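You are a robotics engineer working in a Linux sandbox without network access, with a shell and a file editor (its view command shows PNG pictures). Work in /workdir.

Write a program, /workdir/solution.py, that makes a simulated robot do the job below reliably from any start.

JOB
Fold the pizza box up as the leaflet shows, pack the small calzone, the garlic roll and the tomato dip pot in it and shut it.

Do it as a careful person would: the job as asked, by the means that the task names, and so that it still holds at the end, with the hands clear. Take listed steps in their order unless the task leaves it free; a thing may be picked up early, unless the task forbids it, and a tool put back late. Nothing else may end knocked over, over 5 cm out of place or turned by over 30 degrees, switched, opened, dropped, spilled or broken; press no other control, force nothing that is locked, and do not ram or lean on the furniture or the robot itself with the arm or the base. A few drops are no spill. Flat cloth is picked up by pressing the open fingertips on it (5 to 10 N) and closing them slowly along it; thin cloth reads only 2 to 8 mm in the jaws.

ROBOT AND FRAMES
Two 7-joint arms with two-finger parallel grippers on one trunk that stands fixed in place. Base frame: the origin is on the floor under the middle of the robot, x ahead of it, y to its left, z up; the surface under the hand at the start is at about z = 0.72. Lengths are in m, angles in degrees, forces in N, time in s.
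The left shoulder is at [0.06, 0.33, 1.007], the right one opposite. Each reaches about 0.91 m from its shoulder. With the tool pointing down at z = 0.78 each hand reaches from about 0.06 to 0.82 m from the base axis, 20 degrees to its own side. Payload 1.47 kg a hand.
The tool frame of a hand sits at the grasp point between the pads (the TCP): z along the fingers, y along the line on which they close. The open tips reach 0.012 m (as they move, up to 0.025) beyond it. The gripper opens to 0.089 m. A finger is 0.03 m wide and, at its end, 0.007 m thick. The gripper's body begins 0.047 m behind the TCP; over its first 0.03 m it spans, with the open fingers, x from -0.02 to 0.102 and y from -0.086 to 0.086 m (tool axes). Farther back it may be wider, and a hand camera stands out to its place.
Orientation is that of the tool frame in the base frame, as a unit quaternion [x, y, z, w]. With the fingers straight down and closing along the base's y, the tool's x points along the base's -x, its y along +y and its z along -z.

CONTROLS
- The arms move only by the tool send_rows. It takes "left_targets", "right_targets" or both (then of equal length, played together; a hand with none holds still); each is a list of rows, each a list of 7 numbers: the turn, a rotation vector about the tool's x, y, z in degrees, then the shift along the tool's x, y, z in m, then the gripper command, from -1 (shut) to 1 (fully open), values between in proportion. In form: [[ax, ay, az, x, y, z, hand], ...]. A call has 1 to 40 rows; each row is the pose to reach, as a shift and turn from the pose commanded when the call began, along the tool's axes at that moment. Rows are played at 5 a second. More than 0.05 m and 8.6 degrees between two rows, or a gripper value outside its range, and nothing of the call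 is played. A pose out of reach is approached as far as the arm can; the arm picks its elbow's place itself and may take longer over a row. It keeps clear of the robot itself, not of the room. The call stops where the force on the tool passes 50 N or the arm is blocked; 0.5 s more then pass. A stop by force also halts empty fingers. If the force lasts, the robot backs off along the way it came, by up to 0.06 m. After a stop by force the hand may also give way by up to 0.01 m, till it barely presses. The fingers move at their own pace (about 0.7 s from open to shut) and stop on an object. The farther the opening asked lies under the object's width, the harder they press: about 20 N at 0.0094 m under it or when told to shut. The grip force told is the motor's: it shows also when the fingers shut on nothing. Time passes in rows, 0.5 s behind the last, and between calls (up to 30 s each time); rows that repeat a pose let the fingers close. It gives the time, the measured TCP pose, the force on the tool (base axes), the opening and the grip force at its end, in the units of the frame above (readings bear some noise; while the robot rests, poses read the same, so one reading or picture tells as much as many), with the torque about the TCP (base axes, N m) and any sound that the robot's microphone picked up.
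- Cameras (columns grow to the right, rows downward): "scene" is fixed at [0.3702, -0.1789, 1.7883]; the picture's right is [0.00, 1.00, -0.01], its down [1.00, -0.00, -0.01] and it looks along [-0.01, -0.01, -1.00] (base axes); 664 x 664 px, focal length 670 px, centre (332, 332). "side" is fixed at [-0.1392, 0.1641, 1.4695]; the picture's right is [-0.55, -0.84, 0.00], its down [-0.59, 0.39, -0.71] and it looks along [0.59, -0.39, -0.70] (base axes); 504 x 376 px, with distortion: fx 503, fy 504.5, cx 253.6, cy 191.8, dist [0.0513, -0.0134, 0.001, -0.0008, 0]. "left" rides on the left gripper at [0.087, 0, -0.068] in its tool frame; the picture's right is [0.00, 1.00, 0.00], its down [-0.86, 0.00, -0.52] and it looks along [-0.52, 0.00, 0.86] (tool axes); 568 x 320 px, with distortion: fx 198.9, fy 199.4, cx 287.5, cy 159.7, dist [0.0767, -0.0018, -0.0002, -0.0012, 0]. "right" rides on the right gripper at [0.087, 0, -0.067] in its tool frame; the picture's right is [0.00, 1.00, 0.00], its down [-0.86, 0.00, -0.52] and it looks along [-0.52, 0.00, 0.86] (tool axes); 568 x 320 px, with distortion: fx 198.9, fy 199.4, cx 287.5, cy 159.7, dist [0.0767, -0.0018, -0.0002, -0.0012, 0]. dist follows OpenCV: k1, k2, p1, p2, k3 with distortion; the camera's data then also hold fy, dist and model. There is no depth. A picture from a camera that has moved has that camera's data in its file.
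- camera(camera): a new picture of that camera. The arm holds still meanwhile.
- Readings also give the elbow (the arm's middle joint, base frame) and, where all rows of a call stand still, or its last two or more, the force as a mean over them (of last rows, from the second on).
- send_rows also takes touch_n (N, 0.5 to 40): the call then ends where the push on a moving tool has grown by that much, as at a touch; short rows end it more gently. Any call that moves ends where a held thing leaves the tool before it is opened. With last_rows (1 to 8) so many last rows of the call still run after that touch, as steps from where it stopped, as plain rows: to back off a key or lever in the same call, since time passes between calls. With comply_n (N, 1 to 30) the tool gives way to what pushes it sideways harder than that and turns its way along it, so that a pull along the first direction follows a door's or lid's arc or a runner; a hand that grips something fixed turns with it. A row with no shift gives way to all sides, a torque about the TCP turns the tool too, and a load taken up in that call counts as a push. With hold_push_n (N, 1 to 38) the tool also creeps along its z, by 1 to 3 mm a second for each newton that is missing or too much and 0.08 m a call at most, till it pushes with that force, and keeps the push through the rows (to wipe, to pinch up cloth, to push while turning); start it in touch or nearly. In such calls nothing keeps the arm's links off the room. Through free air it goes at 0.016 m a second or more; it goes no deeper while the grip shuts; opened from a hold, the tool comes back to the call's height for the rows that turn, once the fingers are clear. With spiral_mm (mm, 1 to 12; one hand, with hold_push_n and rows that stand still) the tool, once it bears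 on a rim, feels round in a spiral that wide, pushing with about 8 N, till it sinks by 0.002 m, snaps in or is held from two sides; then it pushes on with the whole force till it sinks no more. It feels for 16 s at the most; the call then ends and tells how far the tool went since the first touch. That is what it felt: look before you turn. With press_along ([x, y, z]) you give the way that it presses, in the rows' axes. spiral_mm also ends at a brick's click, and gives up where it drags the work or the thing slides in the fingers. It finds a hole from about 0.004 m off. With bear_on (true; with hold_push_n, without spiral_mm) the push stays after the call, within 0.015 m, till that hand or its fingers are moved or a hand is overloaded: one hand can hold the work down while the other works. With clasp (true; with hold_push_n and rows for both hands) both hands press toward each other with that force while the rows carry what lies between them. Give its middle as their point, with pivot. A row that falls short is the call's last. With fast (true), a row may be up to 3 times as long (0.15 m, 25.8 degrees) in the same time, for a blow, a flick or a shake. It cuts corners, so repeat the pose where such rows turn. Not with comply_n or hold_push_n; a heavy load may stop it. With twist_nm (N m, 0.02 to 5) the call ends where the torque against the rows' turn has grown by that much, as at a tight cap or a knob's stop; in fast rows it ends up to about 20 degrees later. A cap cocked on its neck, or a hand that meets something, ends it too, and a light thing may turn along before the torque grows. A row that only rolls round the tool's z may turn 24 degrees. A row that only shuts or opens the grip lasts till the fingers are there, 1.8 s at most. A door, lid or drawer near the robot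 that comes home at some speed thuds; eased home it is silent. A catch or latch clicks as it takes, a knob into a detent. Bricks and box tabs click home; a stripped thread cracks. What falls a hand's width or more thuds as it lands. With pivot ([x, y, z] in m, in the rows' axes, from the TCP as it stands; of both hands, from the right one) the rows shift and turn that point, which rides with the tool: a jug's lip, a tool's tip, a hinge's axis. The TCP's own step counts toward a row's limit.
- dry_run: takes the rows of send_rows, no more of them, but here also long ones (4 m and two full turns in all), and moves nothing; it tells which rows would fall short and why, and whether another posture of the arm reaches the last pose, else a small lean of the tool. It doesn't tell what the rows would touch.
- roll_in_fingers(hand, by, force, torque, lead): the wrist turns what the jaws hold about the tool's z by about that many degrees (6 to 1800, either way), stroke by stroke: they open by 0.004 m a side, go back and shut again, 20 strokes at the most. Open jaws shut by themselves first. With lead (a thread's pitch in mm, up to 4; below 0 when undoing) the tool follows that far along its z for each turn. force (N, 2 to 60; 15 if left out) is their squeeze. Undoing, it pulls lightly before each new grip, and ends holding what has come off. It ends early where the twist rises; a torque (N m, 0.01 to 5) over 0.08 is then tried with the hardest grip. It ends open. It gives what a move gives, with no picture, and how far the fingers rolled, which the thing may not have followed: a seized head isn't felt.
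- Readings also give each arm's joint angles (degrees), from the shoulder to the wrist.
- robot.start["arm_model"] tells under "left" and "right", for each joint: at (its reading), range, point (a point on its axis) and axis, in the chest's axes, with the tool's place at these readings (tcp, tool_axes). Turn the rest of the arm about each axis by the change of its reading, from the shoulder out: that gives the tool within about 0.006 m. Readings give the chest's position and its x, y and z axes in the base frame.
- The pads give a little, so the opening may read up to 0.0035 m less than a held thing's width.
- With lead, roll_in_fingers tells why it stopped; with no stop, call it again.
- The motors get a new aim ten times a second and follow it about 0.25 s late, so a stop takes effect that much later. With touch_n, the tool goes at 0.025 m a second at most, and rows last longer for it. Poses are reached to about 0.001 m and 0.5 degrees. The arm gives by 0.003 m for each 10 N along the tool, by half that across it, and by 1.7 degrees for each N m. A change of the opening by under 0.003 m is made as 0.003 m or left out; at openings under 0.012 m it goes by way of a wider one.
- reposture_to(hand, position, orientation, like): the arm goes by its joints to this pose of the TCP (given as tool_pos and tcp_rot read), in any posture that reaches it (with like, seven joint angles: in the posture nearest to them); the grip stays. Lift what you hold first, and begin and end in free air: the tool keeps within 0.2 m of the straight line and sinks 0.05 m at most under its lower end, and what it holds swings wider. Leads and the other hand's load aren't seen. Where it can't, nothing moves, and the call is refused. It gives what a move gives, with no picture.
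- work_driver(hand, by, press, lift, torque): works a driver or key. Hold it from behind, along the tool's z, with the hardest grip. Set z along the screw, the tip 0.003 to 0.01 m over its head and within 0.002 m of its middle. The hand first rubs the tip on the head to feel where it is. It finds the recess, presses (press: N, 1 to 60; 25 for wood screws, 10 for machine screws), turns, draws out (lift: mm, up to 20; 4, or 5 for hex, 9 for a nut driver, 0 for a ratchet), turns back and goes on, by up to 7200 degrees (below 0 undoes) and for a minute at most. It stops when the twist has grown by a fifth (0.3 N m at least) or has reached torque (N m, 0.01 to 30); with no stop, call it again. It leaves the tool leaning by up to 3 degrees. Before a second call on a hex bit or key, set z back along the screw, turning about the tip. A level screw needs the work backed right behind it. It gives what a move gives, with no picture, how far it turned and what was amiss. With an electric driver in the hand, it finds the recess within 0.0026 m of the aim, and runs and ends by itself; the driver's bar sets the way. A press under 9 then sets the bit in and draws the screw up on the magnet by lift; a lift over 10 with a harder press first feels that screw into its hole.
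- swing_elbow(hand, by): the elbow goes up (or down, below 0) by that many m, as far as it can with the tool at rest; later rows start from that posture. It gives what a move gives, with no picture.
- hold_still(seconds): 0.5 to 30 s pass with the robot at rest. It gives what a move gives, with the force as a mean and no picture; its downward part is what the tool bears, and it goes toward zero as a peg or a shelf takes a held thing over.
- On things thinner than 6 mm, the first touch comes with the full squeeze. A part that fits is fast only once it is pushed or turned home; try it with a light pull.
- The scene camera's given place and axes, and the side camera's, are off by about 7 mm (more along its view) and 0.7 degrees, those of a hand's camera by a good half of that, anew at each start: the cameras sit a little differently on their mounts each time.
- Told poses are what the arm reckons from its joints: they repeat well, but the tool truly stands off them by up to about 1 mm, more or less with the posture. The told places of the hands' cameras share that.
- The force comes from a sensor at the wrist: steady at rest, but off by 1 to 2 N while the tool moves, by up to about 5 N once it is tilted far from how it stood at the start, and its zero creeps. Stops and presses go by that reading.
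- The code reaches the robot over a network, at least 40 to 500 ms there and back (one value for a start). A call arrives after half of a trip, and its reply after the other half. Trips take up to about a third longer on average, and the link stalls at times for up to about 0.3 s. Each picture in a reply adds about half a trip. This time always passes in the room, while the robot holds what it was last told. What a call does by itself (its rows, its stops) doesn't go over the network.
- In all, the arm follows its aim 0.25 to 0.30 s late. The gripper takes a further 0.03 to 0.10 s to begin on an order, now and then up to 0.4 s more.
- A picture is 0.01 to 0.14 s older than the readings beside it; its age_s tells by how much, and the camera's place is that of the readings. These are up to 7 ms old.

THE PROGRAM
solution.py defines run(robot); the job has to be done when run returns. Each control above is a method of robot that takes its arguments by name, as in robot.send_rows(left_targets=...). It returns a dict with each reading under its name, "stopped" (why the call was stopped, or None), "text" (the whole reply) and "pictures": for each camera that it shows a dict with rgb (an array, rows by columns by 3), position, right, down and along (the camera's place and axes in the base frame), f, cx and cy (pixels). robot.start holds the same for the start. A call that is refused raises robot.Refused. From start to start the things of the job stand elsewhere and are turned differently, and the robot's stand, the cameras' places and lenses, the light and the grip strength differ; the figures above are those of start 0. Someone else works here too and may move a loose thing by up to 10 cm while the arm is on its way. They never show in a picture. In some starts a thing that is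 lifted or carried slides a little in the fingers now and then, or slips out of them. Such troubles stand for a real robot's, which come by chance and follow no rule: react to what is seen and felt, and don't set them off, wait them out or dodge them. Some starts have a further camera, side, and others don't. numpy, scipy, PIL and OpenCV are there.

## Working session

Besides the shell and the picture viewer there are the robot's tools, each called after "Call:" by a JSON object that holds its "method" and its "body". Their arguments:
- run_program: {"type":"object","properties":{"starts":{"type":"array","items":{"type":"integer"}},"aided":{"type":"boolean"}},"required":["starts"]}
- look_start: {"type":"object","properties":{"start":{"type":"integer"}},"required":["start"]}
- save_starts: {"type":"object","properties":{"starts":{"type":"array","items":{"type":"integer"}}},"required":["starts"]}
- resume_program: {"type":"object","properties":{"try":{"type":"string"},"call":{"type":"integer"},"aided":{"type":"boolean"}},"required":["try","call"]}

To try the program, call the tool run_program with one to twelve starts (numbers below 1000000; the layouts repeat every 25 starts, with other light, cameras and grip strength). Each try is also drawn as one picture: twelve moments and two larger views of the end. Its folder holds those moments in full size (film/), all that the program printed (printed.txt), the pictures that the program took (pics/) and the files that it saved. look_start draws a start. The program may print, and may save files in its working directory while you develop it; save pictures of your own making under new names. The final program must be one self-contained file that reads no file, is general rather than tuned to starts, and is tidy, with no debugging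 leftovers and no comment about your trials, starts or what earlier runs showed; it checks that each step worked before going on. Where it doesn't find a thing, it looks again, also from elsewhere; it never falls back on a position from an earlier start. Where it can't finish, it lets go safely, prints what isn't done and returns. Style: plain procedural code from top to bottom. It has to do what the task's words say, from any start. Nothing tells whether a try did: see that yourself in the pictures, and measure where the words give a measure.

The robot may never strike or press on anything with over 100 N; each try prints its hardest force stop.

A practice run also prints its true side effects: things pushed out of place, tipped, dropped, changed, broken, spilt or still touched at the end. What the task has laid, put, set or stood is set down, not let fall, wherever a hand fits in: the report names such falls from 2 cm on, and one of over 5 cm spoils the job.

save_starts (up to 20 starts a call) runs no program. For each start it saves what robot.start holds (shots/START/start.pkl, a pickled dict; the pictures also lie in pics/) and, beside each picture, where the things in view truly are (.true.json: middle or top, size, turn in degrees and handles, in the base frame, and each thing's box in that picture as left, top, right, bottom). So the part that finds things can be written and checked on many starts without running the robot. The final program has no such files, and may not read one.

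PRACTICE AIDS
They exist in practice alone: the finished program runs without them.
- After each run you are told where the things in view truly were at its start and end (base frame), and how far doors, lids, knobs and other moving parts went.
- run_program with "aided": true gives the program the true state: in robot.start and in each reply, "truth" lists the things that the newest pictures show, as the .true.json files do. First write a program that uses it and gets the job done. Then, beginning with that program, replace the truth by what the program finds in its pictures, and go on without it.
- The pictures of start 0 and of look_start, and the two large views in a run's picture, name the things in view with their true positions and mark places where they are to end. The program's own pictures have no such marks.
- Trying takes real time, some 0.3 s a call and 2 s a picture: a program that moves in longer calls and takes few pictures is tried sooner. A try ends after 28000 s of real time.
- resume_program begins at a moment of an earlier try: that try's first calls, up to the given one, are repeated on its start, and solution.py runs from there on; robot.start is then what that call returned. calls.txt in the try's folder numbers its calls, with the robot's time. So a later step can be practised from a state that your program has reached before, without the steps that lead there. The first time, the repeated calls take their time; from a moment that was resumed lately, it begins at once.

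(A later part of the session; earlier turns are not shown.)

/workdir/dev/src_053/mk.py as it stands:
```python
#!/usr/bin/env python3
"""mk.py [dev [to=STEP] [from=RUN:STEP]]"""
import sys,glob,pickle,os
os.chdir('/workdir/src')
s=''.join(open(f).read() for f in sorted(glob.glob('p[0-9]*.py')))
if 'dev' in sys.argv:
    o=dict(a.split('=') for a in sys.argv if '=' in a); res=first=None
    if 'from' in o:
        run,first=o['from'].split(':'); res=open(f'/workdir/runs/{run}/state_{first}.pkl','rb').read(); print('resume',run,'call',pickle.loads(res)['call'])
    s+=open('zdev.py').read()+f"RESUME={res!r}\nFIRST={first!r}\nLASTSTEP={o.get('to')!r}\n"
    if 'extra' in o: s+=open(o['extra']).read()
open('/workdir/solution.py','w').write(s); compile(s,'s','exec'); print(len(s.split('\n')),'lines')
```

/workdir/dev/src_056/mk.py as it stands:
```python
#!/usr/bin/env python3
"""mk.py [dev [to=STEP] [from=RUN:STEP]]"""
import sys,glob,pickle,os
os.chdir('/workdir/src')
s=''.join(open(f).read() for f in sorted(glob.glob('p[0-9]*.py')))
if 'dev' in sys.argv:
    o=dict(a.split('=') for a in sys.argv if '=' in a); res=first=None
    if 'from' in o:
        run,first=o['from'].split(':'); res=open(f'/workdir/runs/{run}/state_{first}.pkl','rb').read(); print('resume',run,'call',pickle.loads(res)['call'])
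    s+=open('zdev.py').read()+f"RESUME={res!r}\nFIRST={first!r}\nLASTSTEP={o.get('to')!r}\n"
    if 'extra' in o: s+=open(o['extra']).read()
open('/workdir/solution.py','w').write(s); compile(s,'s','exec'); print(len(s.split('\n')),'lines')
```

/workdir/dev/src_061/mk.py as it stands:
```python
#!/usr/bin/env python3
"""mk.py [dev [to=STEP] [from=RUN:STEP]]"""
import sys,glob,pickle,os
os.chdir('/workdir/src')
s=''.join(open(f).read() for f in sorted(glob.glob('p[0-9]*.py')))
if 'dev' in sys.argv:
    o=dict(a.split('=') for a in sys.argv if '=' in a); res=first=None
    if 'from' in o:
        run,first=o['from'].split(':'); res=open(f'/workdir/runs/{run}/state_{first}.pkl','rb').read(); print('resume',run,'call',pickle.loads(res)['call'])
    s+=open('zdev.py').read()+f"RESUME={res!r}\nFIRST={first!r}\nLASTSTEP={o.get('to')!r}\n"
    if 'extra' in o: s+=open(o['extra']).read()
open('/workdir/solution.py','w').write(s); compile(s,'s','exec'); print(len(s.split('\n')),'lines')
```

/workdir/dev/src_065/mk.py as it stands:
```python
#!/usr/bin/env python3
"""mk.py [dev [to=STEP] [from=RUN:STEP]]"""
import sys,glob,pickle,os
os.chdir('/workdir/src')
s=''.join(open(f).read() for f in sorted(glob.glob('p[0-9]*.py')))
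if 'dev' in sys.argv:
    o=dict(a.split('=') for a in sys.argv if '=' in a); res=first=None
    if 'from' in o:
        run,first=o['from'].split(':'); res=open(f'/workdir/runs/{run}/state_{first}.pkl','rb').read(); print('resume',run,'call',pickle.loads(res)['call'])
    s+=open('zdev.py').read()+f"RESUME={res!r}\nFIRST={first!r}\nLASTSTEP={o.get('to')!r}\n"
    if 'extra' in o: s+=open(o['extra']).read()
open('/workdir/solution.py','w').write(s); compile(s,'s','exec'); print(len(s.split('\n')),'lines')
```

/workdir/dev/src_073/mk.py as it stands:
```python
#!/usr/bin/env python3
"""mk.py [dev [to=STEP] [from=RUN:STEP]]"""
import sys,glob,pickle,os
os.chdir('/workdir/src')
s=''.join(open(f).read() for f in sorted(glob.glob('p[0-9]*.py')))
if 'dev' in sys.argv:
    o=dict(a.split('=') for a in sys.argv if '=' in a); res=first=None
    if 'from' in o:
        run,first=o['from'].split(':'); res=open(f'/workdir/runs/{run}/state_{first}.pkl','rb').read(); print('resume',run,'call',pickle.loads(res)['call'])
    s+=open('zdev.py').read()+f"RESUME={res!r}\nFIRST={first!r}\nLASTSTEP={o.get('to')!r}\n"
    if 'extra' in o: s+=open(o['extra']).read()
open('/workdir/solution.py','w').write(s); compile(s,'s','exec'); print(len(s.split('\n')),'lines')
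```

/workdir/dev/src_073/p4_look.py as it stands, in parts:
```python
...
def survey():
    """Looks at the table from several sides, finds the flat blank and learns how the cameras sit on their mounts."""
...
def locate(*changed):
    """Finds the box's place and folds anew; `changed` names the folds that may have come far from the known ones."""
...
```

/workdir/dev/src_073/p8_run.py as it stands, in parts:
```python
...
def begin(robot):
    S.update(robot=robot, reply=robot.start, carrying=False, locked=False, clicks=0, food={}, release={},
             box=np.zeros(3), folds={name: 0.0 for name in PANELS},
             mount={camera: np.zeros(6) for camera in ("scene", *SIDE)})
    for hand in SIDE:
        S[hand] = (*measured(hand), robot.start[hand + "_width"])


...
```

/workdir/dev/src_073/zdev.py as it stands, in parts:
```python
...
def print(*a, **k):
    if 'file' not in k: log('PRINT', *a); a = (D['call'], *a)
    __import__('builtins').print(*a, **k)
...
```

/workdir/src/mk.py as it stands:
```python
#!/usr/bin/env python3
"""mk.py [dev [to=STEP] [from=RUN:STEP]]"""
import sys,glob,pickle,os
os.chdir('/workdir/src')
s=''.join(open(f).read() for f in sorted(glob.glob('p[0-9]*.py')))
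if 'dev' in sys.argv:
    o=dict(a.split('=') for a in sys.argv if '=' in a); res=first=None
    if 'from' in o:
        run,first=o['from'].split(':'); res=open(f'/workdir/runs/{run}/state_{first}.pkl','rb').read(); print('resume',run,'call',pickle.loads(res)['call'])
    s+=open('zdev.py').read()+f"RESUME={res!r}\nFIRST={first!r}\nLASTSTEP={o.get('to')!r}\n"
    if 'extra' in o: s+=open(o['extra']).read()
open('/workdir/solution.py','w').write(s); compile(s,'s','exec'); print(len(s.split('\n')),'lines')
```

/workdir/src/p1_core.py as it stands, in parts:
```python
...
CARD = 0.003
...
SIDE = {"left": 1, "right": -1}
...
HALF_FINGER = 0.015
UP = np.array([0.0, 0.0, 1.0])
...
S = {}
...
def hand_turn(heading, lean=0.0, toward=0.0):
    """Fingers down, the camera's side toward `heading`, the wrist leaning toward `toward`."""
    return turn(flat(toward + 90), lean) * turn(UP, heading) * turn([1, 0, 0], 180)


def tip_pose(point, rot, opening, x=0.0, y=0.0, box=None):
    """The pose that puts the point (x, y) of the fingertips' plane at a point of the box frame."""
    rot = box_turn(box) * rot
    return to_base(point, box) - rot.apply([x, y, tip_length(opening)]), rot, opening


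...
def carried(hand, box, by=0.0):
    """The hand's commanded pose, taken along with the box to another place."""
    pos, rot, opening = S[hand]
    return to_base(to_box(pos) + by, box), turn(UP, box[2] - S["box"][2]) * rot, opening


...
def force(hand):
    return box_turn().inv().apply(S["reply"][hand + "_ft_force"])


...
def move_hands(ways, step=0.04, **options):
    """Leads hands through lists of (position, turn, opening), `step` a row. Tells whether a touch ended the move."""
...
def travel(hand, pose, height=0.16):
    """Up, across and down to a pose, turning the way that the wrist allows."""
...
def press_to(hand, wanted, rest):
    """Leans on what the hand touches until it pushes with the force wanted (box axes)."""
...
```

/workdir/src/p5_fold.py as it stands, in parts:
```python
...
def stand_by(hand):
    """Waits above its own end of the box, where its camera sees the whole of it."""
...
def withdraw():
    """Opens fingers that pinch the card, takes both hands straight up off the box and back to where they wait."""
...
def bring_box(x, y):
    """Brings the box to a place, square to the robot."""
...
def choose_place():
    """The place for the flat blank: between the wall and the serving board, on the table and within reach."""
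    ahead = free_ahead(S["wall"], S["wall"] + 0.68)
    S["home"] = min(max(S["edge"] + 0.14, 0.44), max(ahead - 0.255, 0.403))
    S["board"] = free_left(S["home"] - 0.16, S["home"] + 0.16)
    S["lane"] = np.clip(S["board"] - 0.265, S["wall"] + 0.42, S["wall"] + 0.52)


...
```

```bash
cd /workdir/src; cat > x/e6.py <<'E'
def run(robot):
    begin(robot)
    survey(); choose_place()
    for hand in SIDE: stand_by(hand)
    bring_box(S['home'], S['lane'])
    home = S['box'].copy()
    out = open('text.txt', 'w')
    for name, lean, step, pushn in (('flat', 0, .004, 13), ('lean', 12, .004, 13), ('flatslow', 0, .002, 13), ('flat10', 0, .004, 10)):
        spots = {"left": (0, 0.13), "right": (0.02, -0.22)}
        def over(hand, z):
            if lean: return tip_pose([*spots[hand], z], hand_turn(-90 * SIDE[hand], lean, 90 * SIDE[hand]), 0.0, x=-HALF_FINGER)
            return tip_pose([*spots[hand], z], hand_turn(0), 0.0)
        for hand in SIDE: travel(hand, over(hand, 0.07))
        locate()
        move_hands({hand: [over(hand, 0.07)] + [over(hand, CARD + 0.004)] * 2 for hand in SIDE}, 0.02)
        rest = {hand: force(hand) for hand in SIDE}
        move_hands({hand: [over(hand, CARD - 0.001)] for hand in SIDE}, 0.002)
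        for hand in SIDE: press_to(hand, -UP * pushn, rest[hand])
        stops = 0
        for lap in range(6):
            for d in ([.012, 0, 0], [0, -.012, 0], [-.012, 0, 0], [0, .012, 0]):
                for _ in range(3):
                    ease = {hand: UP * np.clip((force(hand) - rest[hand])[2] - pushn, -6, 10) * 0.00015 for hand in SIDE}
                    try:
                        move_hands({hand: [carried(hand, S["box"] + d, ease[hand])] for hand in SIDE}, step)
                        S["box"] = S["box"] + d
                    except Trouble as t:
                        stops += 1
                        for hand in SIDE: press_to(hand, -UP * pushn, rest[hand])
                    print(name, D['call'], [l for l in S['reply']['text'].split('\n') if 'hardest' in l or 'stops so' in l or 'changed by' in l], file=out, flush=True)
        print(name, 'stops', stops)
        withdraw(); locate(); print(S['box'] - home)
        bring_box(S['home'], S['lane'])
E
./mk.py dev extra=x/e6.py
```

```text
1642 lines
```

Call:
{"method": "run_program", "body": {"starts": [2117], "aided": true}}

```text
start 2117: the program ran to its end; ended at 791 s after 605 calls; force stops 0; side effects: none; picture: runs/076_start2117/film.png
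truly, at the start (base frame, m): pizza box middle [0.382, -0.148, 0.721], turned -171.0 degrees; small calzone middle [0.54, 0.126, 0.748], turned -108.0 degrees; pizza box inside top [0.382, -0.15, 0.723], turned -171.0 degrees; garlic roll middle [0.426, 0.164, 0.748], turned 72.0 degrees; tomato dip pot middle [0.349, 0.19, 0.748], turned -108.0 degrees; serving board middle [0.46, 0.153, 0.726], turned -108.0 degrees; pizza box left back ear middle [0.525, -0.258, 0.721], turned to 0.0 degrees (shut 90.0, open 0.0); pizza box back wall middle [0.401, -0.277, 0.721], turned to -0.0 degrees (shut 90.0, open 0.0); pizza box left side middle [0.506, -0.129, 0.721], turned to 0.0 degrees (shut 90.0, open 0.0); pizza box left lid wing middle [0.535, -0.387, 0.721], turned to 0.0 degrees (shut 90.0, open 0.0); pizza box lid middle [0.42, -0.401, 0.721], turned to 0.0 degrees (shut 90.0, open 0.0); pizza box right back ear middle [0.277, -0.295, 0.721], turned to 0.0 degrees (shut 90.0, open 0.0); box leaflet middle [0.742, -0.179, 0.853], turned -97.0 degrees; pizza box right side middle [0.257, -0.167, 0.721], turned to 0.0 degrees (shut 90.0, open 0.0); pizza box left front ear middle [0.486, 0.002, 0.721], turned to -0.0 degrees (shut 90.0, open 0.0); folded red t-shirt middle [0.379, 0.442, 0.751], turned -89.0 degrees
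truly, at the end (base frame, m): pizza box middle [0.406, -0.196, 0.722], turned -179.0 degrees; small calzone middle [0.54, 0.126, 0.748], turned -108.0 degrees; pizza box inside top [0.406, -0.198, 0.723], turned -179.0 degrees; garlic roll middle [0.426, 0.164, 0.748], turned 72.0 degrees; tomato dip pot middle [0.349, 0.19, 0.748], turned -108.0 degrees; pizza box inner wall middle [0.404, -0.011, 0.722], turned to -0.0 degrees (shut 90.0, open 0.0); pizza box lid middle [0.409, -0.453, 0.721], turned to 0.0 degrees (shut 90.0, open 0.0); pizza box wall top middle [0.404, -0.038, 0.722], turned to 0.3 degrees (shut 90.0, open 0.0); pizza box left lid wing middle [0.525, -0.455, 0.722], turned to 0.4 degrees (shut 90.0, open 0.0); pizza box back wall middle [0.408, -0.327, 0.722], turned to -0.0 degrees (shut 90.0, open 0.0); pizza box front wall middle [0.404, -0.066, 0.722], turned to -0.0 degrees (shut 90.0, open 0.0); serving board middle [0.46, 0.153, 0.726], turned -108.0 degrees; pizza box left front ear middle [0.53, -0.062, 0.722], turned to 0.0 degrees (shut 90.0, open 0.0); pizza box left back ear middle [0.533, -0.325, 0.722], turned to 0.3 degrees (shut 90.0, open 0.0); pizza box right lid wing middle [0.293, -0.457, 0.722], turned to 0.4 degrees (shut 90.0, open 0.0); pizza box lid flap middle [0.411, -0.574, 0.722], turned to 0.3 degrees (shut 90.0, open 0.0)
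truly, parts that move: pizza box left back ear turns from 90 (shut) to 0 (open) degrees: 0 at the start, 0 to 0.3 on the way, 0.3 at the end; pizza box back wall turns from 90 (shut) to 0 (open) degrees: -0 at the start, -0.1 to -0 on the way, -0 at the end; pizza box left side turns from 90 (shut) to 0 (open) degrees: 0 at the start, 0 to 0.1 on the way, 0.1 at the end; pizza box left lid wing turns from 90 (shut) to 0 (open) degrees: 0 at the start, 0 to 0.4 on the way, 0.4 at the end; pizza box lid turns from 90 (shut) to 0 (open) degrees: 0 at the start, 0 to 0.1 on the way, 0 at the end; pizza box right back ear turns from 90 (shut) to 0 (open) degrees: 0 at the start, 0 to 0.1 on the way, 0.1 at the end; pizza box right side turns from 90 (shut) to 0 (open) degrees: 0 at the start, 0 to 0.1 on the way, 0.1 at the end; pizza box left front ear turns from 90 (shut) to 0 (open) degrees: -0 at the start, -0 to 0.1 on the way, 0 at the end
132 flat stops 0
141 [ 0.0338 -0.0201  5.2842]
274 lean stops 0
284 [ 0.0354 -0.024   4.9037]
427 flatslow stops 0
437 [ 0.0255 -0.0142  4.623 ]
546 flat10 stops 0
556 [ 0.0414 -0.0264  7.2176]
```

```bash
cd /workdir/runs/076_start2117; ls -la --time-style=full-iso solution.py calls.txt text.txt state* 2>/dev/null; ls -lt --time-style=full-iso L*.pkl | tail -1; grep -v "\[\]" text.txt | cut -c1-250 | awk 'NR%20==1' | head -20; wc -l text.txt; uptime
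```

```text
-rw-r--r-- 1 agent agent 12912 1970-01-01 00:00:00.000000000 +0000 calls.txt
-rw-r--r-- 1 agent agent 76935 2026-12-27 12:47:25.854520939 +0000 solution.py
-rw-r--r-- 1 agent agent  3849 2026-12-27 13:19:12.803286209 +0000 text.txt
-rw-r--r-- 1 agent agent 1056595 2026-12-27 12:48:04.236150442 +0000 L0013.pkl
288 text.txt
 13:22:50 up 17:45,  0 users,  load average: 0.14, 0.06, 0.01
```

```bash
cd /workdir/src; ./mk.py; cd ..; awk 'length>120' solution.py | wc -l; grep -c "truth\|pickle" solution.py; cp solution.py dev/solution_077.py
```

```text
1501 lines
0
0
```

Call:
{"method": "run_program", "body": {"starts": [7021,7124,7204,7307,7412,7500], "aided": false}}

```text
start 7021: the program ran to its end; ended at 1288 s after 809 calls; force stops 0; side effects: none; picture: runs/077_start7021/film.png
truly, at the start (base frame, m): pizza box middle [0.375, -0.103, 0.721], turned -176.0 degrees; small calzone middle [0.558, 0.152, 0.748], turned -98.0 degrees; pizza box inside top [0.375, -0.105, 0.723], turned -176.0 degrees; garlic roll middle [0.439, 0.169, 0.748], turned 82.0 degrees; tomato dip pot middle [0.358, 0.181, 0.748], turned -98.0 degrees; box leaflet middle [0.74, -0.213, 0.853], turned -91.0 degrees; pizza box left side middle [0.501, -0.095, 0.721], turned to 0.0 degrees (shut 90.0, open 0.0); serving board middle [0.474, 0.164, 0.726], turned -98.0 degrees; pizza box left back ear middle [0.509, -0.225, 0.721], turned to 0.0 degrees (shut 90.0, open 0.0); folded red t-shirt middle [0.379, 0.392, 0.751], turned -89.0 degrees; folded red t-shirt middle [0.388, 0.397, 0.73], turned -91.0 degrees; pizza box left front ear middle [0.492, 0.037, 0.721], turned to -0.0 degrees (shut 90.0, open 0.0); pizza box inner wall middle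 [0.363, 0.081, 0.721], turned to 0.0 degrees (shut 90.0, open 0.0); pizza box back wall middle [0.384, -0.234, 0.721], turned to -0.0 degrees (shut 90.0, open 0.0); pizza box wall top middle [0.365, 0.055, 0.721], turned to 0.0 degrees (shut 90.0, open 0.0); pizza box left lid wing middle [0.508, -0.354, 0.721], turned to 0.0 degrees (shut 90.0, open 0.0)
truly, at the end (base frame, m): pizza box middle [0.437, -0.083, 0.721], turned -180.0 degrees; small calzone middle [0.436, -0.127, 0.739], turned -91.0 degrees; pizza box inside top [0.437, -0.085, 0.723], turned -180.0 degrees; garlic roll middle [0.477, -0.045, 0.739], turned 36.0 degrees; tomato dip pot middle [0.398, -0.046, 0.739], turned -54.0 degrees; pizza box wall top middle [0.437, 0.021, 0.77], turned to 86.7 degrees (shut 90.0, open 0.0); serving board middle [0.474, 0.164, 0.726], turned -98.0 degrees; pizza box front wall middle [0.437, 0.024, 0.746], turned to 89.4 degrees (shut 90.0, open 0.0); pizza box left front ear middle [0.509, 0.021, 0.746], turned to 89.6 degrees (shut 90.0, open 0.0); pizza box inner wall middle [0.437, 0.017, 0.746], turned to 92.4 degrees (shut 90.0, open 0.0); pizza box lid flap middle [0.437, 0.012, 0.748], turned to 86.6 degrees (shut 90.0, open 0.0); pizza box right front ear middle [0.365, 0.02, 0.746], turned to 89.6 degrees (shut 90.0, open 0.0); pizza box lid middle [0.437, -0.09, 0.769], turned to 93.0 degrees (shut 90.0, open 0.0); pizza box left lid wing middle [0.532, -0.087, 0.75], turned to 95.8 degrees (shut 90.0, open 0.0); pizza box left side middle [0.539, -0.083, 0.746], turned to 89.9 degrees (shut 90.0, open 0.0); pizza box right lid wing middle [0.343, -0.087, 0.75], turned to 98.6 degrees (shut 90.0, open 0.0)
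truly, parts that move: pizza box left side turns from 90 (shut) to 0 (open) degrees: 0 at the start, 0 to 158.9 on the way, 89.9 at the end; pizza box left back ear turns from 90 (shut) to 0 (open) degrees: 0 at the start, -72.5 to 152.2 on the way, 89.4 at the end; pizza box left front ear turns from 90 (shut) to 0 (open) degrees: -0 at the start, -72.5 to 149.3 on the way, 89.6 at the end; pizza box inner wall turns from 90 (shut) to 0 (open) degrees: 0 at the start, 0 to 109.1 on the way, 92.4 at the end; pizza box back wall turns from 90 (shut) to 0 (open) degrees: -0 at the start, -0.1 to 90.5 on the way, 87.4 at the end; pizza box wall top turns from 90 (shut) to 0 (open) degrees: 0 at the start, 0 to 98.1 on the way, 86.7 at the end; pizza box left lid wing turns from 90 (shut) to 0 (open) degrees: 0 at the start, 0 to 161.2 on the way, 95.8 at the end; pizza box front wall turns from 90 (shut) to 0 (open) degrees: -0 at the start, -0 to 90.6 on the way, 89.4 at the end
The box is folded, packed and shut.

start 7124: the program ran to its end; ended at 1416 s after 734 calls; force stops 0; side effects: none; picture: runs/077_start7124/film.png
truly, at the start (base frame, m): pizza box middle [0.466, -0.155, 0.721], turned 160.0 degrees; small calzone middle [0.626, 0.096, 0.748], turned -105.0 degrees; pizza box inside top [0.465, -0.156, 0.723], turned 160.0 degrees; garlic roll middle [0.511, 0.128, 0.748], turned 75.0 degrees; tomato dip pot middle [0.432, 0.15, 0.748], turned -105.0 degrees; folded red t-shirt middle [0.479, 0.392, 0.751], turned -89.0 degrees; serving board middle [0.545, 0.119, 0.726], turned -105.0 degrees; folded red t-shirt middle [0.488, 0.397, 0.73], turned -91.0 degrees; pizza box back wall middle [0.422, -0.278, 0.721], turned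 to -0.0 degrees (shut 90.0, open 0.0); pizza box right side middle [0.348, -0.113, 0.721], turned to 0.0 degrees (shut 90.0, open 0.0); pizza box right back ear middle [0.304, -0.235, 0.721], turned to 0.0 degrees (shut 90.0, open 0.0); pizza box left side middle [0.584, -0.197, 0.721], turned to 0.0 degrees (shut 90.0, open 0.0); pizza box inner wall middle [0.528, 0.02, 0.721], turned to 0.0 degrees (shut 90.0, open 0.0); pizza box front wall middle [0.51, -0.032, 0.721], turned to -0.0 degrees (shut 90.0, open 0.0); pizza box left back ear middle [0.54, -0.32, 0.721], turned to 0.0 degrees (shut 90.0, open 0.0); pizza box right front ear middle [0.392, 0.012, 0.721], turned to -0.0 degrees (shut 90.0, open 0.0)
truly, at the end (base frame, m): pizza box middle [0.436, -0.088, 0.721], turned -180.0 degrees; small calzone middle [0.434, -0.133, 0.739], turned -90.0 degrees; pizza box inside top [0.436, -0.09, 0.723], turned -180.0 degrees; garlic roll middle [0.476, -0.05, 0.739], turned 30.0 degrees; tomato dip pot middle [0.396, -0.052, 0.739], turned -60.0 degrees; pizza box wall top middle [0.436, 0.015, 0.77], turned to 88.0 degrees (shut 90.0, open 0.0); serving board middle [0.545, 0.119, 0.726], turned -105.0 degrees; pizza box left front ear middle [0.508, 0.015, 0.746], turned to 89.6 degrees (shut 90.0, open 0.0); pizza box front wall middle [0.436, 0.019, 0.746], turned to 89.4 degrees (shut 90.0, open 0.0); pizza box inner wall middle [0.436, 0.011, 0.746], turned to 91.2 degrees (shut 90.0, open 0.0); pizza box lid flap middle [0.436, 0.007, 0.748], turned to 86.6 degrees (shut 90.0, open 0.0); pizza box right front ear middle [0.363, 0.015, 0.746], turned to 89.6 degrees (shut 90.0, open 0.0); pizza box lid middle [0.436, -0.095, 0.769], turned to 93.0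 degrees (shut 90.0, open 0.0); pizza box left lid wing middle [0.531, -0.092, 0.75], turned to 95.3 degrees (shut 90.0, open 0.0); pizza box left side middle [0.537, -0.088, 0.746], turned to 89.9 degrees (shut 90.0, open 0.0); pizza box right lid wing middle [0.342, -0.092, 0.75], turned to 98.4 degrees (shut 90.0, open 0.0)
truly, parts that move: pizza box back wall turns from 90 (shut) to 0 (open) degrees: -0 at the start, -0.1 to 90.5 on the way, 87.4 at the end; pizza box right side turns from 90 (shut) to 0 (open) degrees: 0 at the start, 0 to 159.1 on the way, 89.9 at the end; pizza box right back ear turns from 90 (shut) to 0 (open) degrees: 0 at the start, -72.9 to 149.9 on the way, 89.4 at the end; pizza box left side turns from 90 (shut) to 0 (open) degrees: 0 at the start, 0 to 158.4 on the way, 89.9 at the end; pizza box inner wall turns from 90 (shut) to 0 (open) degrees: 0 at the start, 0 to 109.1 on the way, 91.2 at the end; pizza box front wall turns from 90 (shut) to 0 (open) degrees: -0 at the start, -0 to 90.6 on the way, 89.4 at the end; pizza box left back ear turns from 90 (shut) to 0 (open) degrees: 0 at the start, -70.6 to 150 on the way, 89.4 at the end; pizza box right front ear turns from 90 (shut) to 0 (open) degrees: -0 at the start, -72.9 to 149.8 on the way, 89.6 at the end
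The box is folded, packed and shut.

start 7204: the program ran to its end; ended at 1236 s after 707 calls; force stops 0; side effects: none; picture: runs/077_start7204/film.png
truly, at the start (base frame, m): pizza box middle [0.474, -0.188, 0.721], turned 177.0 degrees; small calzone middle [0.319, 0.138, 0.748], turned 106.0 degrees; pizza box inside top [0.474, -0.189, 0.723], turned 177.0 degrees; garlic roll middle [0.435, 0.171, 0.748], turned -74.0 degrees; tomato dip pot middle [0.514, 0.193, 0.748], turned 106.0 degrees; serving board middle [0.401, 0.161, 0.726], turned 106.0 degrees; pizza box right side middle [0.348, -0.181, 0.721], turned to 0.0 degrees (shut 90.0, open 0.0); pizza box inner wall middle [0.484, -0.003, 0.721], turned to 0.0 degrees (shut 90.0, open 0.0); pizza box back wall middle [0.466, -0.318, 0.721], turned to -0.0 degrees (shut 90.0, open 0.0); pizza box right back ear middle [0.341, -0.311, 0.721], turned to 0.0 degrees (shut 90.0, open 0.0); pizza box front wall middle [0.481, -0.057, 0.721], turned to -0.0 degrees (shut 90.0, open 0.0); pizza box right front ear middle [0.356, -0.048, 0.721], turned to -0.0 degrees (shut 90.0, open 0.0); pizza box wall top middle [0.483, -0.03, 0.721], turned to 0.0 degrees (shut 90.0, open 0.0); pizza box left front ear middle [0.607, -0.063, 0.721], turned to -0.0 degrees (shut 90.0, open 0.0); folded red t-shirt middle [0.429, 0.392, 0.751], turned -89.0 degrees; pizza box left side middle [0.599, -0.195, 0.721], turned to 0.0 degrees (shut 90.0, open 0.0)
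truly, at the end (base frame, m): pizza box middle [0.438, -0.089, 0.721], turned 180.0 degrees; small calzone middle [0.436, -0.133, 0.739], turned 90.0 degrees; pizza box inside top [0.438, -0.091, 0.723], turned 180.0 degrees; garlic roll middle [0.398, -0.05, 0.739], turned -32.0 degrees; tomato dip pot middle [0.478, -0.051, 0.739], turned 60.0 degrees; pizza box wall top middle [0.438, 0.015, 0.77], turned to 88.0 degrees (shut 90.0, open 0.0); pizza box front wall middle [0.438, 0.018, 0.746], turned to 89.4 degrees (shut 90.0, open 0.0); pizza box left front ear middle [0.51, 0.014, 0.746], turned to 89.6 degrees (shut 90.0, open 0.0); pizza box lid flap middle [0.438, 0.006, 0.75], turned to 87.1 degrees (shut 90.0, open 0.0); serving board middle [0.401, 0.161, 0.726], turned 106.0 degrees; pizza box inner wall middle [0.438, 0.011, 0.746], turned to 91.1 degrees (shut 90.0, open 0.0); pizza box right front ear middle [0.365, 0.015, 0.746], turned to 89.6 degrees (shut 90.0, open 0.0); pizza box lid middle [0.438, -0.096, 0.77], turned to 92.4 degrees (shut 90.0, open 0.0); pizza box left lid wing middle [0.533, -0.093, 0.751], turned to 94.1 degrees (shut 90.0, open 0.0); pizza box left side middle [0.539, -0.089, 0.746], turned to 89.9 degrees (shut 90.0, open 0.0); pizza box right lid wing middle [0.343, -0.093, 0.751], turned to 98.1 degrees (shut 90.0, open 0.0)
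truly, parts that move: pizza box right side turns from 90 (shut) to 0 (open) degrees: 0 at the start, 0 to 159.4 on the way, 89.9 at the end; pizza box inner wall turns from 90 (shut) to 0 (open) degrees: 0 at the start, 0 to 109.4 on the way, 91.1 at the end; pizza box back wall turns from 90 (shut) to 0 (open) degrees: -0 at the start, -0.1 to 90.5 on the way, 87.4 at the end; pizza box right back ear turns from 90 (shut) to 0 (open) degrees: 0 at the start, -74.1 to 150.2 on the way, 89.4 at the end; pizza box front wall turns from 90 (shut) to 0 (open) degrees: -0 at the start, -0 to 90.6 on the way, 89.4 at the end; pizza box right front ear turns from 90 (shut) to 0 (open) degrees: -0 at the start, -74.2 to 149.2 on the way, 89.6 at the end; pizza box wall top turns from 90 (shut) to 0 (open) degrees: 0 at the start, 0 to 97.9 on the way, 88 at the end; pizza box left front ear turns from 90 (shut) to 0 (open) degrees: -0 at the start, -68.6 to 150.6 on the way, 89.6 at the end
The box is folded, packed and shut.

start 7307: the program ran to its end; ended at 1566 s after 1161 calls; force stops 0; side effects: tomato dip pot was let fall 2 cm into its place; picture: runs/077_start7307/film.png
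truly, at the start (base frame, m): pizza box middle [0.402, -0.208, 0.721], turned 163.0 degrees; small calzone middle [0.318, 0.11, 0.748], turned 106.0 degrees; pizza box inside top [0.402, -0.21, 0.723], turned 163.0 degrees; garlic roll middle [0.434, 0.142, 0.748], turned -74.0 degrees; tomato dip pot middle [0.513, 0.165, 0.748], turned 106.0 degrees; box leaflet middle [0.714, -0.199, 0.853], turned -81.0 degrees; serving board middle [0.4, 0.133, 0.726], turned 106.0 degrees; pizza box left side middle [0.523, -0.245, 0.721], turned to 0.0 degrees (shut 90.0, open 0.0); pizza box left back ear middle [0.485, -0.369, 0.721], turned to 0.0 degrees (shut 90.0, open 0.0); pizza box inner wall middle [0.456, -0.031, 0.721], turned to 0.0 degrees (shut 90.0, open 0.0); pizza box back wall middle [0.365, -0.334, 0.721], turned to -0.0 degrees (shut 90.0, open 0.0); pizza box left front ear middle [0.561, -0.118, 0.721], turned to -0.0 degrees (shut 90.0, open 0.0); pizza box wall top middle [0.448, -0.057, 0.721], turned to 0.0 degrees (shut 90.0, open 0.0); pizza box left lid wing middle [0.438, -0.49, 0.721], turned to 0.0 degrees (shut 90.0, open 0.0); folded red t-shirt middle [0.38, 0.392, 0.751], turned -89.0 degrees; pizza box front wall middle [0.44, -0.083, 0.721], turned to -0.0 degrees (shut 90.0, open 0.0)
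truly, at the end (base frame, m): pizza box middle [0.43, -0.133, 0.721], turned -177.0 degrees; small calzone middle [0.418, -0.148, 0.739], turned 63.0 degrees; pizza box inside top [0.43, -0.134, 0.723], turned -177.0 degrees; garlic roll middle [0.477, -0.193, 0.74], turned 175.0 degrees; tomato dip pot middle [0.38, -0.175, 0.746], turned 152.0 degrees; pizza box lid flap middle [0.448, -0.454, 0.871], turned to 59.1 degrees (shut 90.0, open 0.0); pizza box wall top middle [0.424, -0.029, 0.77], turned to 86.5 degrees (shut 90.0, open 0.0); pizza box left front ear middle [0.497, -0.025, 0.746], turned to 89.6 degrees (shut 90.0, open 0.0); serving board middle [0.4, 0.133, 0.726], turned 106.0 degrees; pizza box front wall middle [0.424, -0.026, 0.746], turned to 89.4 degrees (shut 90.0, open 0.0); pizza box inner wall middle [0.425, -0.033, 0.746], turned to 92.7 degrees (shut 90.0, open 0.0); pizza box left lid wing middle [0.538, -0.355, 0.817], turned to 95.7 degrees (shut 90.0, open 0.0); pizza box lid middle [0.443, -0.367, 0.799], turned to -1.6 degrees (shut 90.0, open 0.0); pizza box right front ear middle [0.352, -0.033, 0.746], turned to 89.6 degrees (shut 90.0, open 0.0); pizza box right lid wing middle [0.349, -0.365, 0.817], turned to 98.1 degrees (shut 90.0, open 0.0); pizza box left side middle [0.532, -0.127, 0.746], turned to 89.9 degrees (shut 90.0, open 0.0)
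truly, parts that move: pizza box left side turns from 90 (shut) to 0 (open) degrees: 0 at the start, 0 to 158.1 on the way, 89.9 at the end; pizza box left back ear turns from 90 (shut) to 0 (open) degrees: 0 at the start, -69.9 to 151 on the way, 88.6 at the end; pizza box inner wall turns from 90 (shut) to 0 (open) degrees: 0 at the start, 0 to 109 on the way, 92.7 at the end; pizza box back wall turns from 90 (shut) to 0 (open) degrees: -0 at the start, -0.1 to 90.5 on the way, 32.4 at the end; pizza box left front ear turns from 90 (shut) to 0 (open) degrees: -0 at the start, -70 to 149.5 on the way, 89.6 at the end; pizza box wall top turns from 90 (shut) to 0 (open) degrees: 0 at the start, 0 to 98.2 on the way, 86.5 at the end; pizza box left lid wing turns from 90 (shut) to 0 (open) degrees: 0 at the start, 0 to 161 on the way, 95.7 at the end; pizza box front wall turns from 90 (shut) to 0 (open) degrees: -0 at the start, -0 to 90.6 on the way, 89.4 at the end
Starting the step again: the garlic roll's spot is not free
Starting the step again: the dip pot's spot is not free
Starting the step again: the dip pot was not found
Starting the step again: the dip pot was not found
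Starting the step again: the dip pot was not found
Starting the step again: the dip pot was not found
Starting the step again: the dip pot was not found
Starting the step again: the dip pot was not found
Starting the step again: the dip pot was not found
Starting the step again: the dip pot was not found
Starting the step again: the dip pot was not found
Starting the step again: the dip pot was not found
Starting the step again: the dip pot was not found
Stopped: the dip pot could not be packed. Not done: pack the food; shut the lid

start 7412: the program ran to its end; ended at 1273 s after 762 calls; force stops 0; side effects: none; picture: runs/077_start7412/film.png
truly, at the start (base frame, m): pizza box middle [0.559, -0.191, 0.721], turned 161.0 degrees; small calzone middle [0.702, 0.12, 0.748], turned -82.0 degrees; pizza box inside top [0.558, -0.193, 0.723], turned 161.0 degrees; garlic roll middle [0.583, 0.104, 0.748], turned 98.0 degrees; tomato dip pot middle [0.502, 0.093, 0.748], turned -82.0 degrees; pizza box right back ear middle [0.398, -0.274, 0.721], turned to 0.0 degrees (shut 90.0, open 0.0); pizza box back wall middle [0.516, -0.315, 0.721], turned to -0.0 degrees (shut 90.0, open 0.0); pizza box right side middle [0.44, -0.151, 0.721], turned to 0.0 degrees (shut 90.0, open 0.0); pizza box right lid wing middle [0.365, -0.399, 0.721], turned to 0.0 degrees (shut 90.0, open 0.0); pizza box lid middle [0.476, -0.434, 0.721], turned to 0.0 degrees (shut 90.0, open 0.0); pizza box left back ear middle [0.635, -0.355, 0.721], turned to 0.0 degrees (shut 90.0, open 0.0); pizza box left side middle [0.678, -0.232, 0.721], turned to 0.0 degrees (shut 90.0, open 0.0); pizza box right front ear middle [0.483, -0.025, 0.721], turned to -0.0 degrees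 (shut 90.0, open 0.0); pizza box front wall middle [0.601, -0.068, 0.721], turned to -0.0 degrees (shut 90.0, open 0.0); pizza box left lid wing middle [0.584, -0.475, 0.721], turned to 0.0 degrees (shut 90.0, open 0.0); folded red t-shirt middle [0.529, 0.392, 0.751], turned -89.0 degrees
truly, at the end (base frame, m): pizza box middle [0.454, -0.09, 0.721], turned -180.0 degrees; small calzone middle [0.452, -0.136, 0.739], turned -90.0 degrees; pizza box inside top [0.454, -0.092, 0.723], turned -180.0 degrees; garlic roll middle [0.493, -0.054, 0.739], turned 54.0 degrees; tomato dip pot middle [0.411, -0.057, 0.739], turned 23.0 degrees; pizza box wall top middle [0.453, 0.014, 0.77], turned to 87.7 degrees (shut 90.0, open 0.0); pizza box left front ear middle [0.525, 0.014, 0.746], turned to 89.6 degrees (shut 90.0, open 0.0); pizza box front wall middle [0.453, 0.017, 0.746], turned to 89.4 degrees (shut 90.0, open 0.0); pizza box lid flap middle [0.453, 0.005, 0.75], turned to 87.0 degrees (shut 90.0, open 0.0); pizza box inner wall middle [0.453, 0.01, 0.746], turned to 91.4 degrees (shut 90.0, open 0.0); serving board middle [0.618, 0.109, 0.726], turned -82.0 degrees; pizza box right front ear middle [0.381, 0.013, 0.746], turned to 89.6 degrees (shut 90.0, open 0.0); pizza box lid middle [0.454, -0.097, 0.769], turned to 92.6 degrees (shut 90.0, open 0.0); pizza box left lid wing middle [0.549, -0.093, 0.751], turned to 95.2 degrees (shut 90.0, open 0.0); pizza box left side middle [0.555, -0.089, 0.746], turned to 89.9 degrees (shut 90.0, open 0.0); folded red t-shirt middle [0.529, 0.392, 0.751], turned -89.0 degrees
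truly, parts that move: pizza box right back ear turns from 90 (shut) to 0 (open) degrees: 0 at the start, -66.7 to 150.1 on the way, 89.4 at the end; pizza box back wall turns from 90 (shut) to 0 (open) degrees: -0 at the start, -0.1 to 90.5 on the way, 87.4 at the end; pizza box right side turns from 90 (shut) to 0 (open) degrees: 0 at the start, 0 to 157.1 on the way, 89.9 at the end; pizza box right lid wing turns from 90 (shut) to 0 (open) degrees: 0 at the start, -0.1 to 164.6 on the way, 97.6 at the end; pizza box lid turns from 90 (shut) to 0 (open) degrees: 0 at the start, -1.5 to 92.6 on the way, 92.6 at the end; pizza box left back ear turns from 90 (shut) to 0 (open) degrees: 0 at the start, -71 to 149.2 on the way, 89.4 at the end; pizza box left side turns from 90 (shut) to 0 (open) degrees: 0 at the start, 0 to 158.5 on the way, 89.9 at the end; pizza box right front ear turns from 90 (shut) to 0 (open) degrees: -0 at the start, -66.7 to 151 on the way, 89.6 at the end
The box is folded, packed and shut.

start 7500: the program ran to its end; ended at 1187 s after 734 calls; force stops 0; side effects: none; picture: runs/077_start7500/film.png
truly, at the start (base frame, m): pizza box middle [0.405, -0.229, 0.721], turned 166.0 degrees; small calzone middle [0.524, 0.097, 0.748], turned -84.0 degrees; pizza box inside top [0.404, -0.231, 0.723], turned 166.0 degrees; garlic roll middle [0.405, 0.086, 0.748], turned 96.0 degrees; tomato dip pot middle [0.323, 0.078, 0.748], turned -84.0 degrees; serving board middle [0.44, 0.089, 0.726], turned -84.0 degrees; pizza box left back ear middle [0.494, -0.386, 0.721], turned to 0.0 degrees (shut 90.0, open 0.0); pizza box back wall middle [0.372, -0.356, 0.721], turned to 0.0 degrees (shut 90.0, open 0.0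); pizza box left side middle [0.526, -0.26, 0.721], turned to 0.0 degrees (shut 90.0, open 0.0); pizza box left lid wing middle [0.453, -0.509, 0.721], turned to 0.0 degrees (shut 90.0, open 0.0); pizza box lid middle [0.341, -0.478, 0.721], turned to 0.0 degrees (shut 90.0, open 0.0); pizza box inner wall middle [0.45, -0.05, 0.721], turned to 0.0 degrees (shut 90.0, open 0.0); pizza box right back ear middle [0.251, -0.324, 0.721], turned to 0.0 degrees (shut 90.0, open 0.0); pizza box wall top middle [0.444, -0.076, 0.721], turned to -0.0 degrees (shut 90.0, open 0.0); pizza box right side middle [0.283, -0.198, 0.721], turned to 0.0 degrees (shut 90.0, open 0.0); pizza box left front ear middle [0.559, -0.132, 0.721], turned to -0.0 degrees (shut 90.0, open 0.0)
truly, at the end (base frame, m): pizza box middle [0.44, -0.101, 0.721], turned -180.0 degrees; small calzone middle [0.44, -0.146, 0.739], turned -89.0 degrees; pizza box inside top [0.44, -0.103, 0.723], turned -180.0 degrees; garlic roll middle [0.478, -0.062, 0.739], turned 11.0 degrees; tomato dip pot middle [0.399, -0.063, 0.739], turned -9.0 degrees; pizza box wall top middle [0.439, 0.002, 0.77], turned to 87.7 degrees (shut 90.0, open 0.0); serving board middle [0.44, 0.089, 0.726], turned -84.0 degrees; pizza box front wall middle [0.439, 0.006, 0.746], turned to 89.4 degrees (shut 90.0, open 0.0); pizza box left front ear middle [0.512, 0.003, 0.746], turned to 89.6 degrees (shut 90.0, open 0.0); pizza box inner wall middle [0.439, -0.002, 0.746], turned to 91.5 degrees (shut 90.0, open 0.0); pizza box lid flap middle [0.439, -0.006, 0.748], turned to 86.5 degrees (shut 90.0, open 0.0); pizza box right front ear middle [0.367, 0.002, 0.746], turned to 89.6 degrees (shut 90.0, open 0.0); pizza box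 lid middle [0.44, -0.108, 0.768], turned to 93.2 degrees (shut 90.0, open 0.0); pizza box left lid wing middle [0.535, -0.105, 0.75], turned to 95.8 degrees (shut 90.0, open 0.0); pizza box left side middle [0.541, -0.101, 0.746], turned to 89.9 degrees (shut 90.0, open 0.0); pizza box right lid wing middle [0.346, -0.106, 0.75], turned to 98.1 degrees (shut 90.0, open 0.0)
truly, parts that move: pizza box left back ear turns from 90 (shut) to 0 (open) degrees: 0 at the start, -68.9 to 148.3 on the way, 89.4 at the end; pizza box back wall turns from 90 (shut) to 0 (open) degrees: 0 at the start, -0.1 to 90.5 on the way, 87.4 at the end; pizza box left side turns from 90 (shut) to 0 (open) degrees: 0 at the start, 0 to 157.8 on the way, 89.9 at the end; pizza box left lid wing turns from 90 (shut) to 0 (open) degrees: 0 at the start, 0 to 161.5 on the way, 95.8 at the end; pizza box lid turns from 90 (shut) to 0 (open) degrees: 0 at the start, -0.6 to 93.2 on the way, 93.2 at the end; pizza box inner wall turns from 90 (shut) to 0 (open) degrees: 0 at the start, 0 to 109 on the way, 91.5 at the end; pizza box right back ear turns from 90 (shut) to 0 (open) degrees: 0 at the start, -71.1 to 151.4 on the way, 89.4 at the end; pizza box wall top turns from 90 (shut) to 0 (open) degrees: -0 at the start, -0 to 98.2 on the way, 87.7 at the end
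The box is folded, packed and shut.
```

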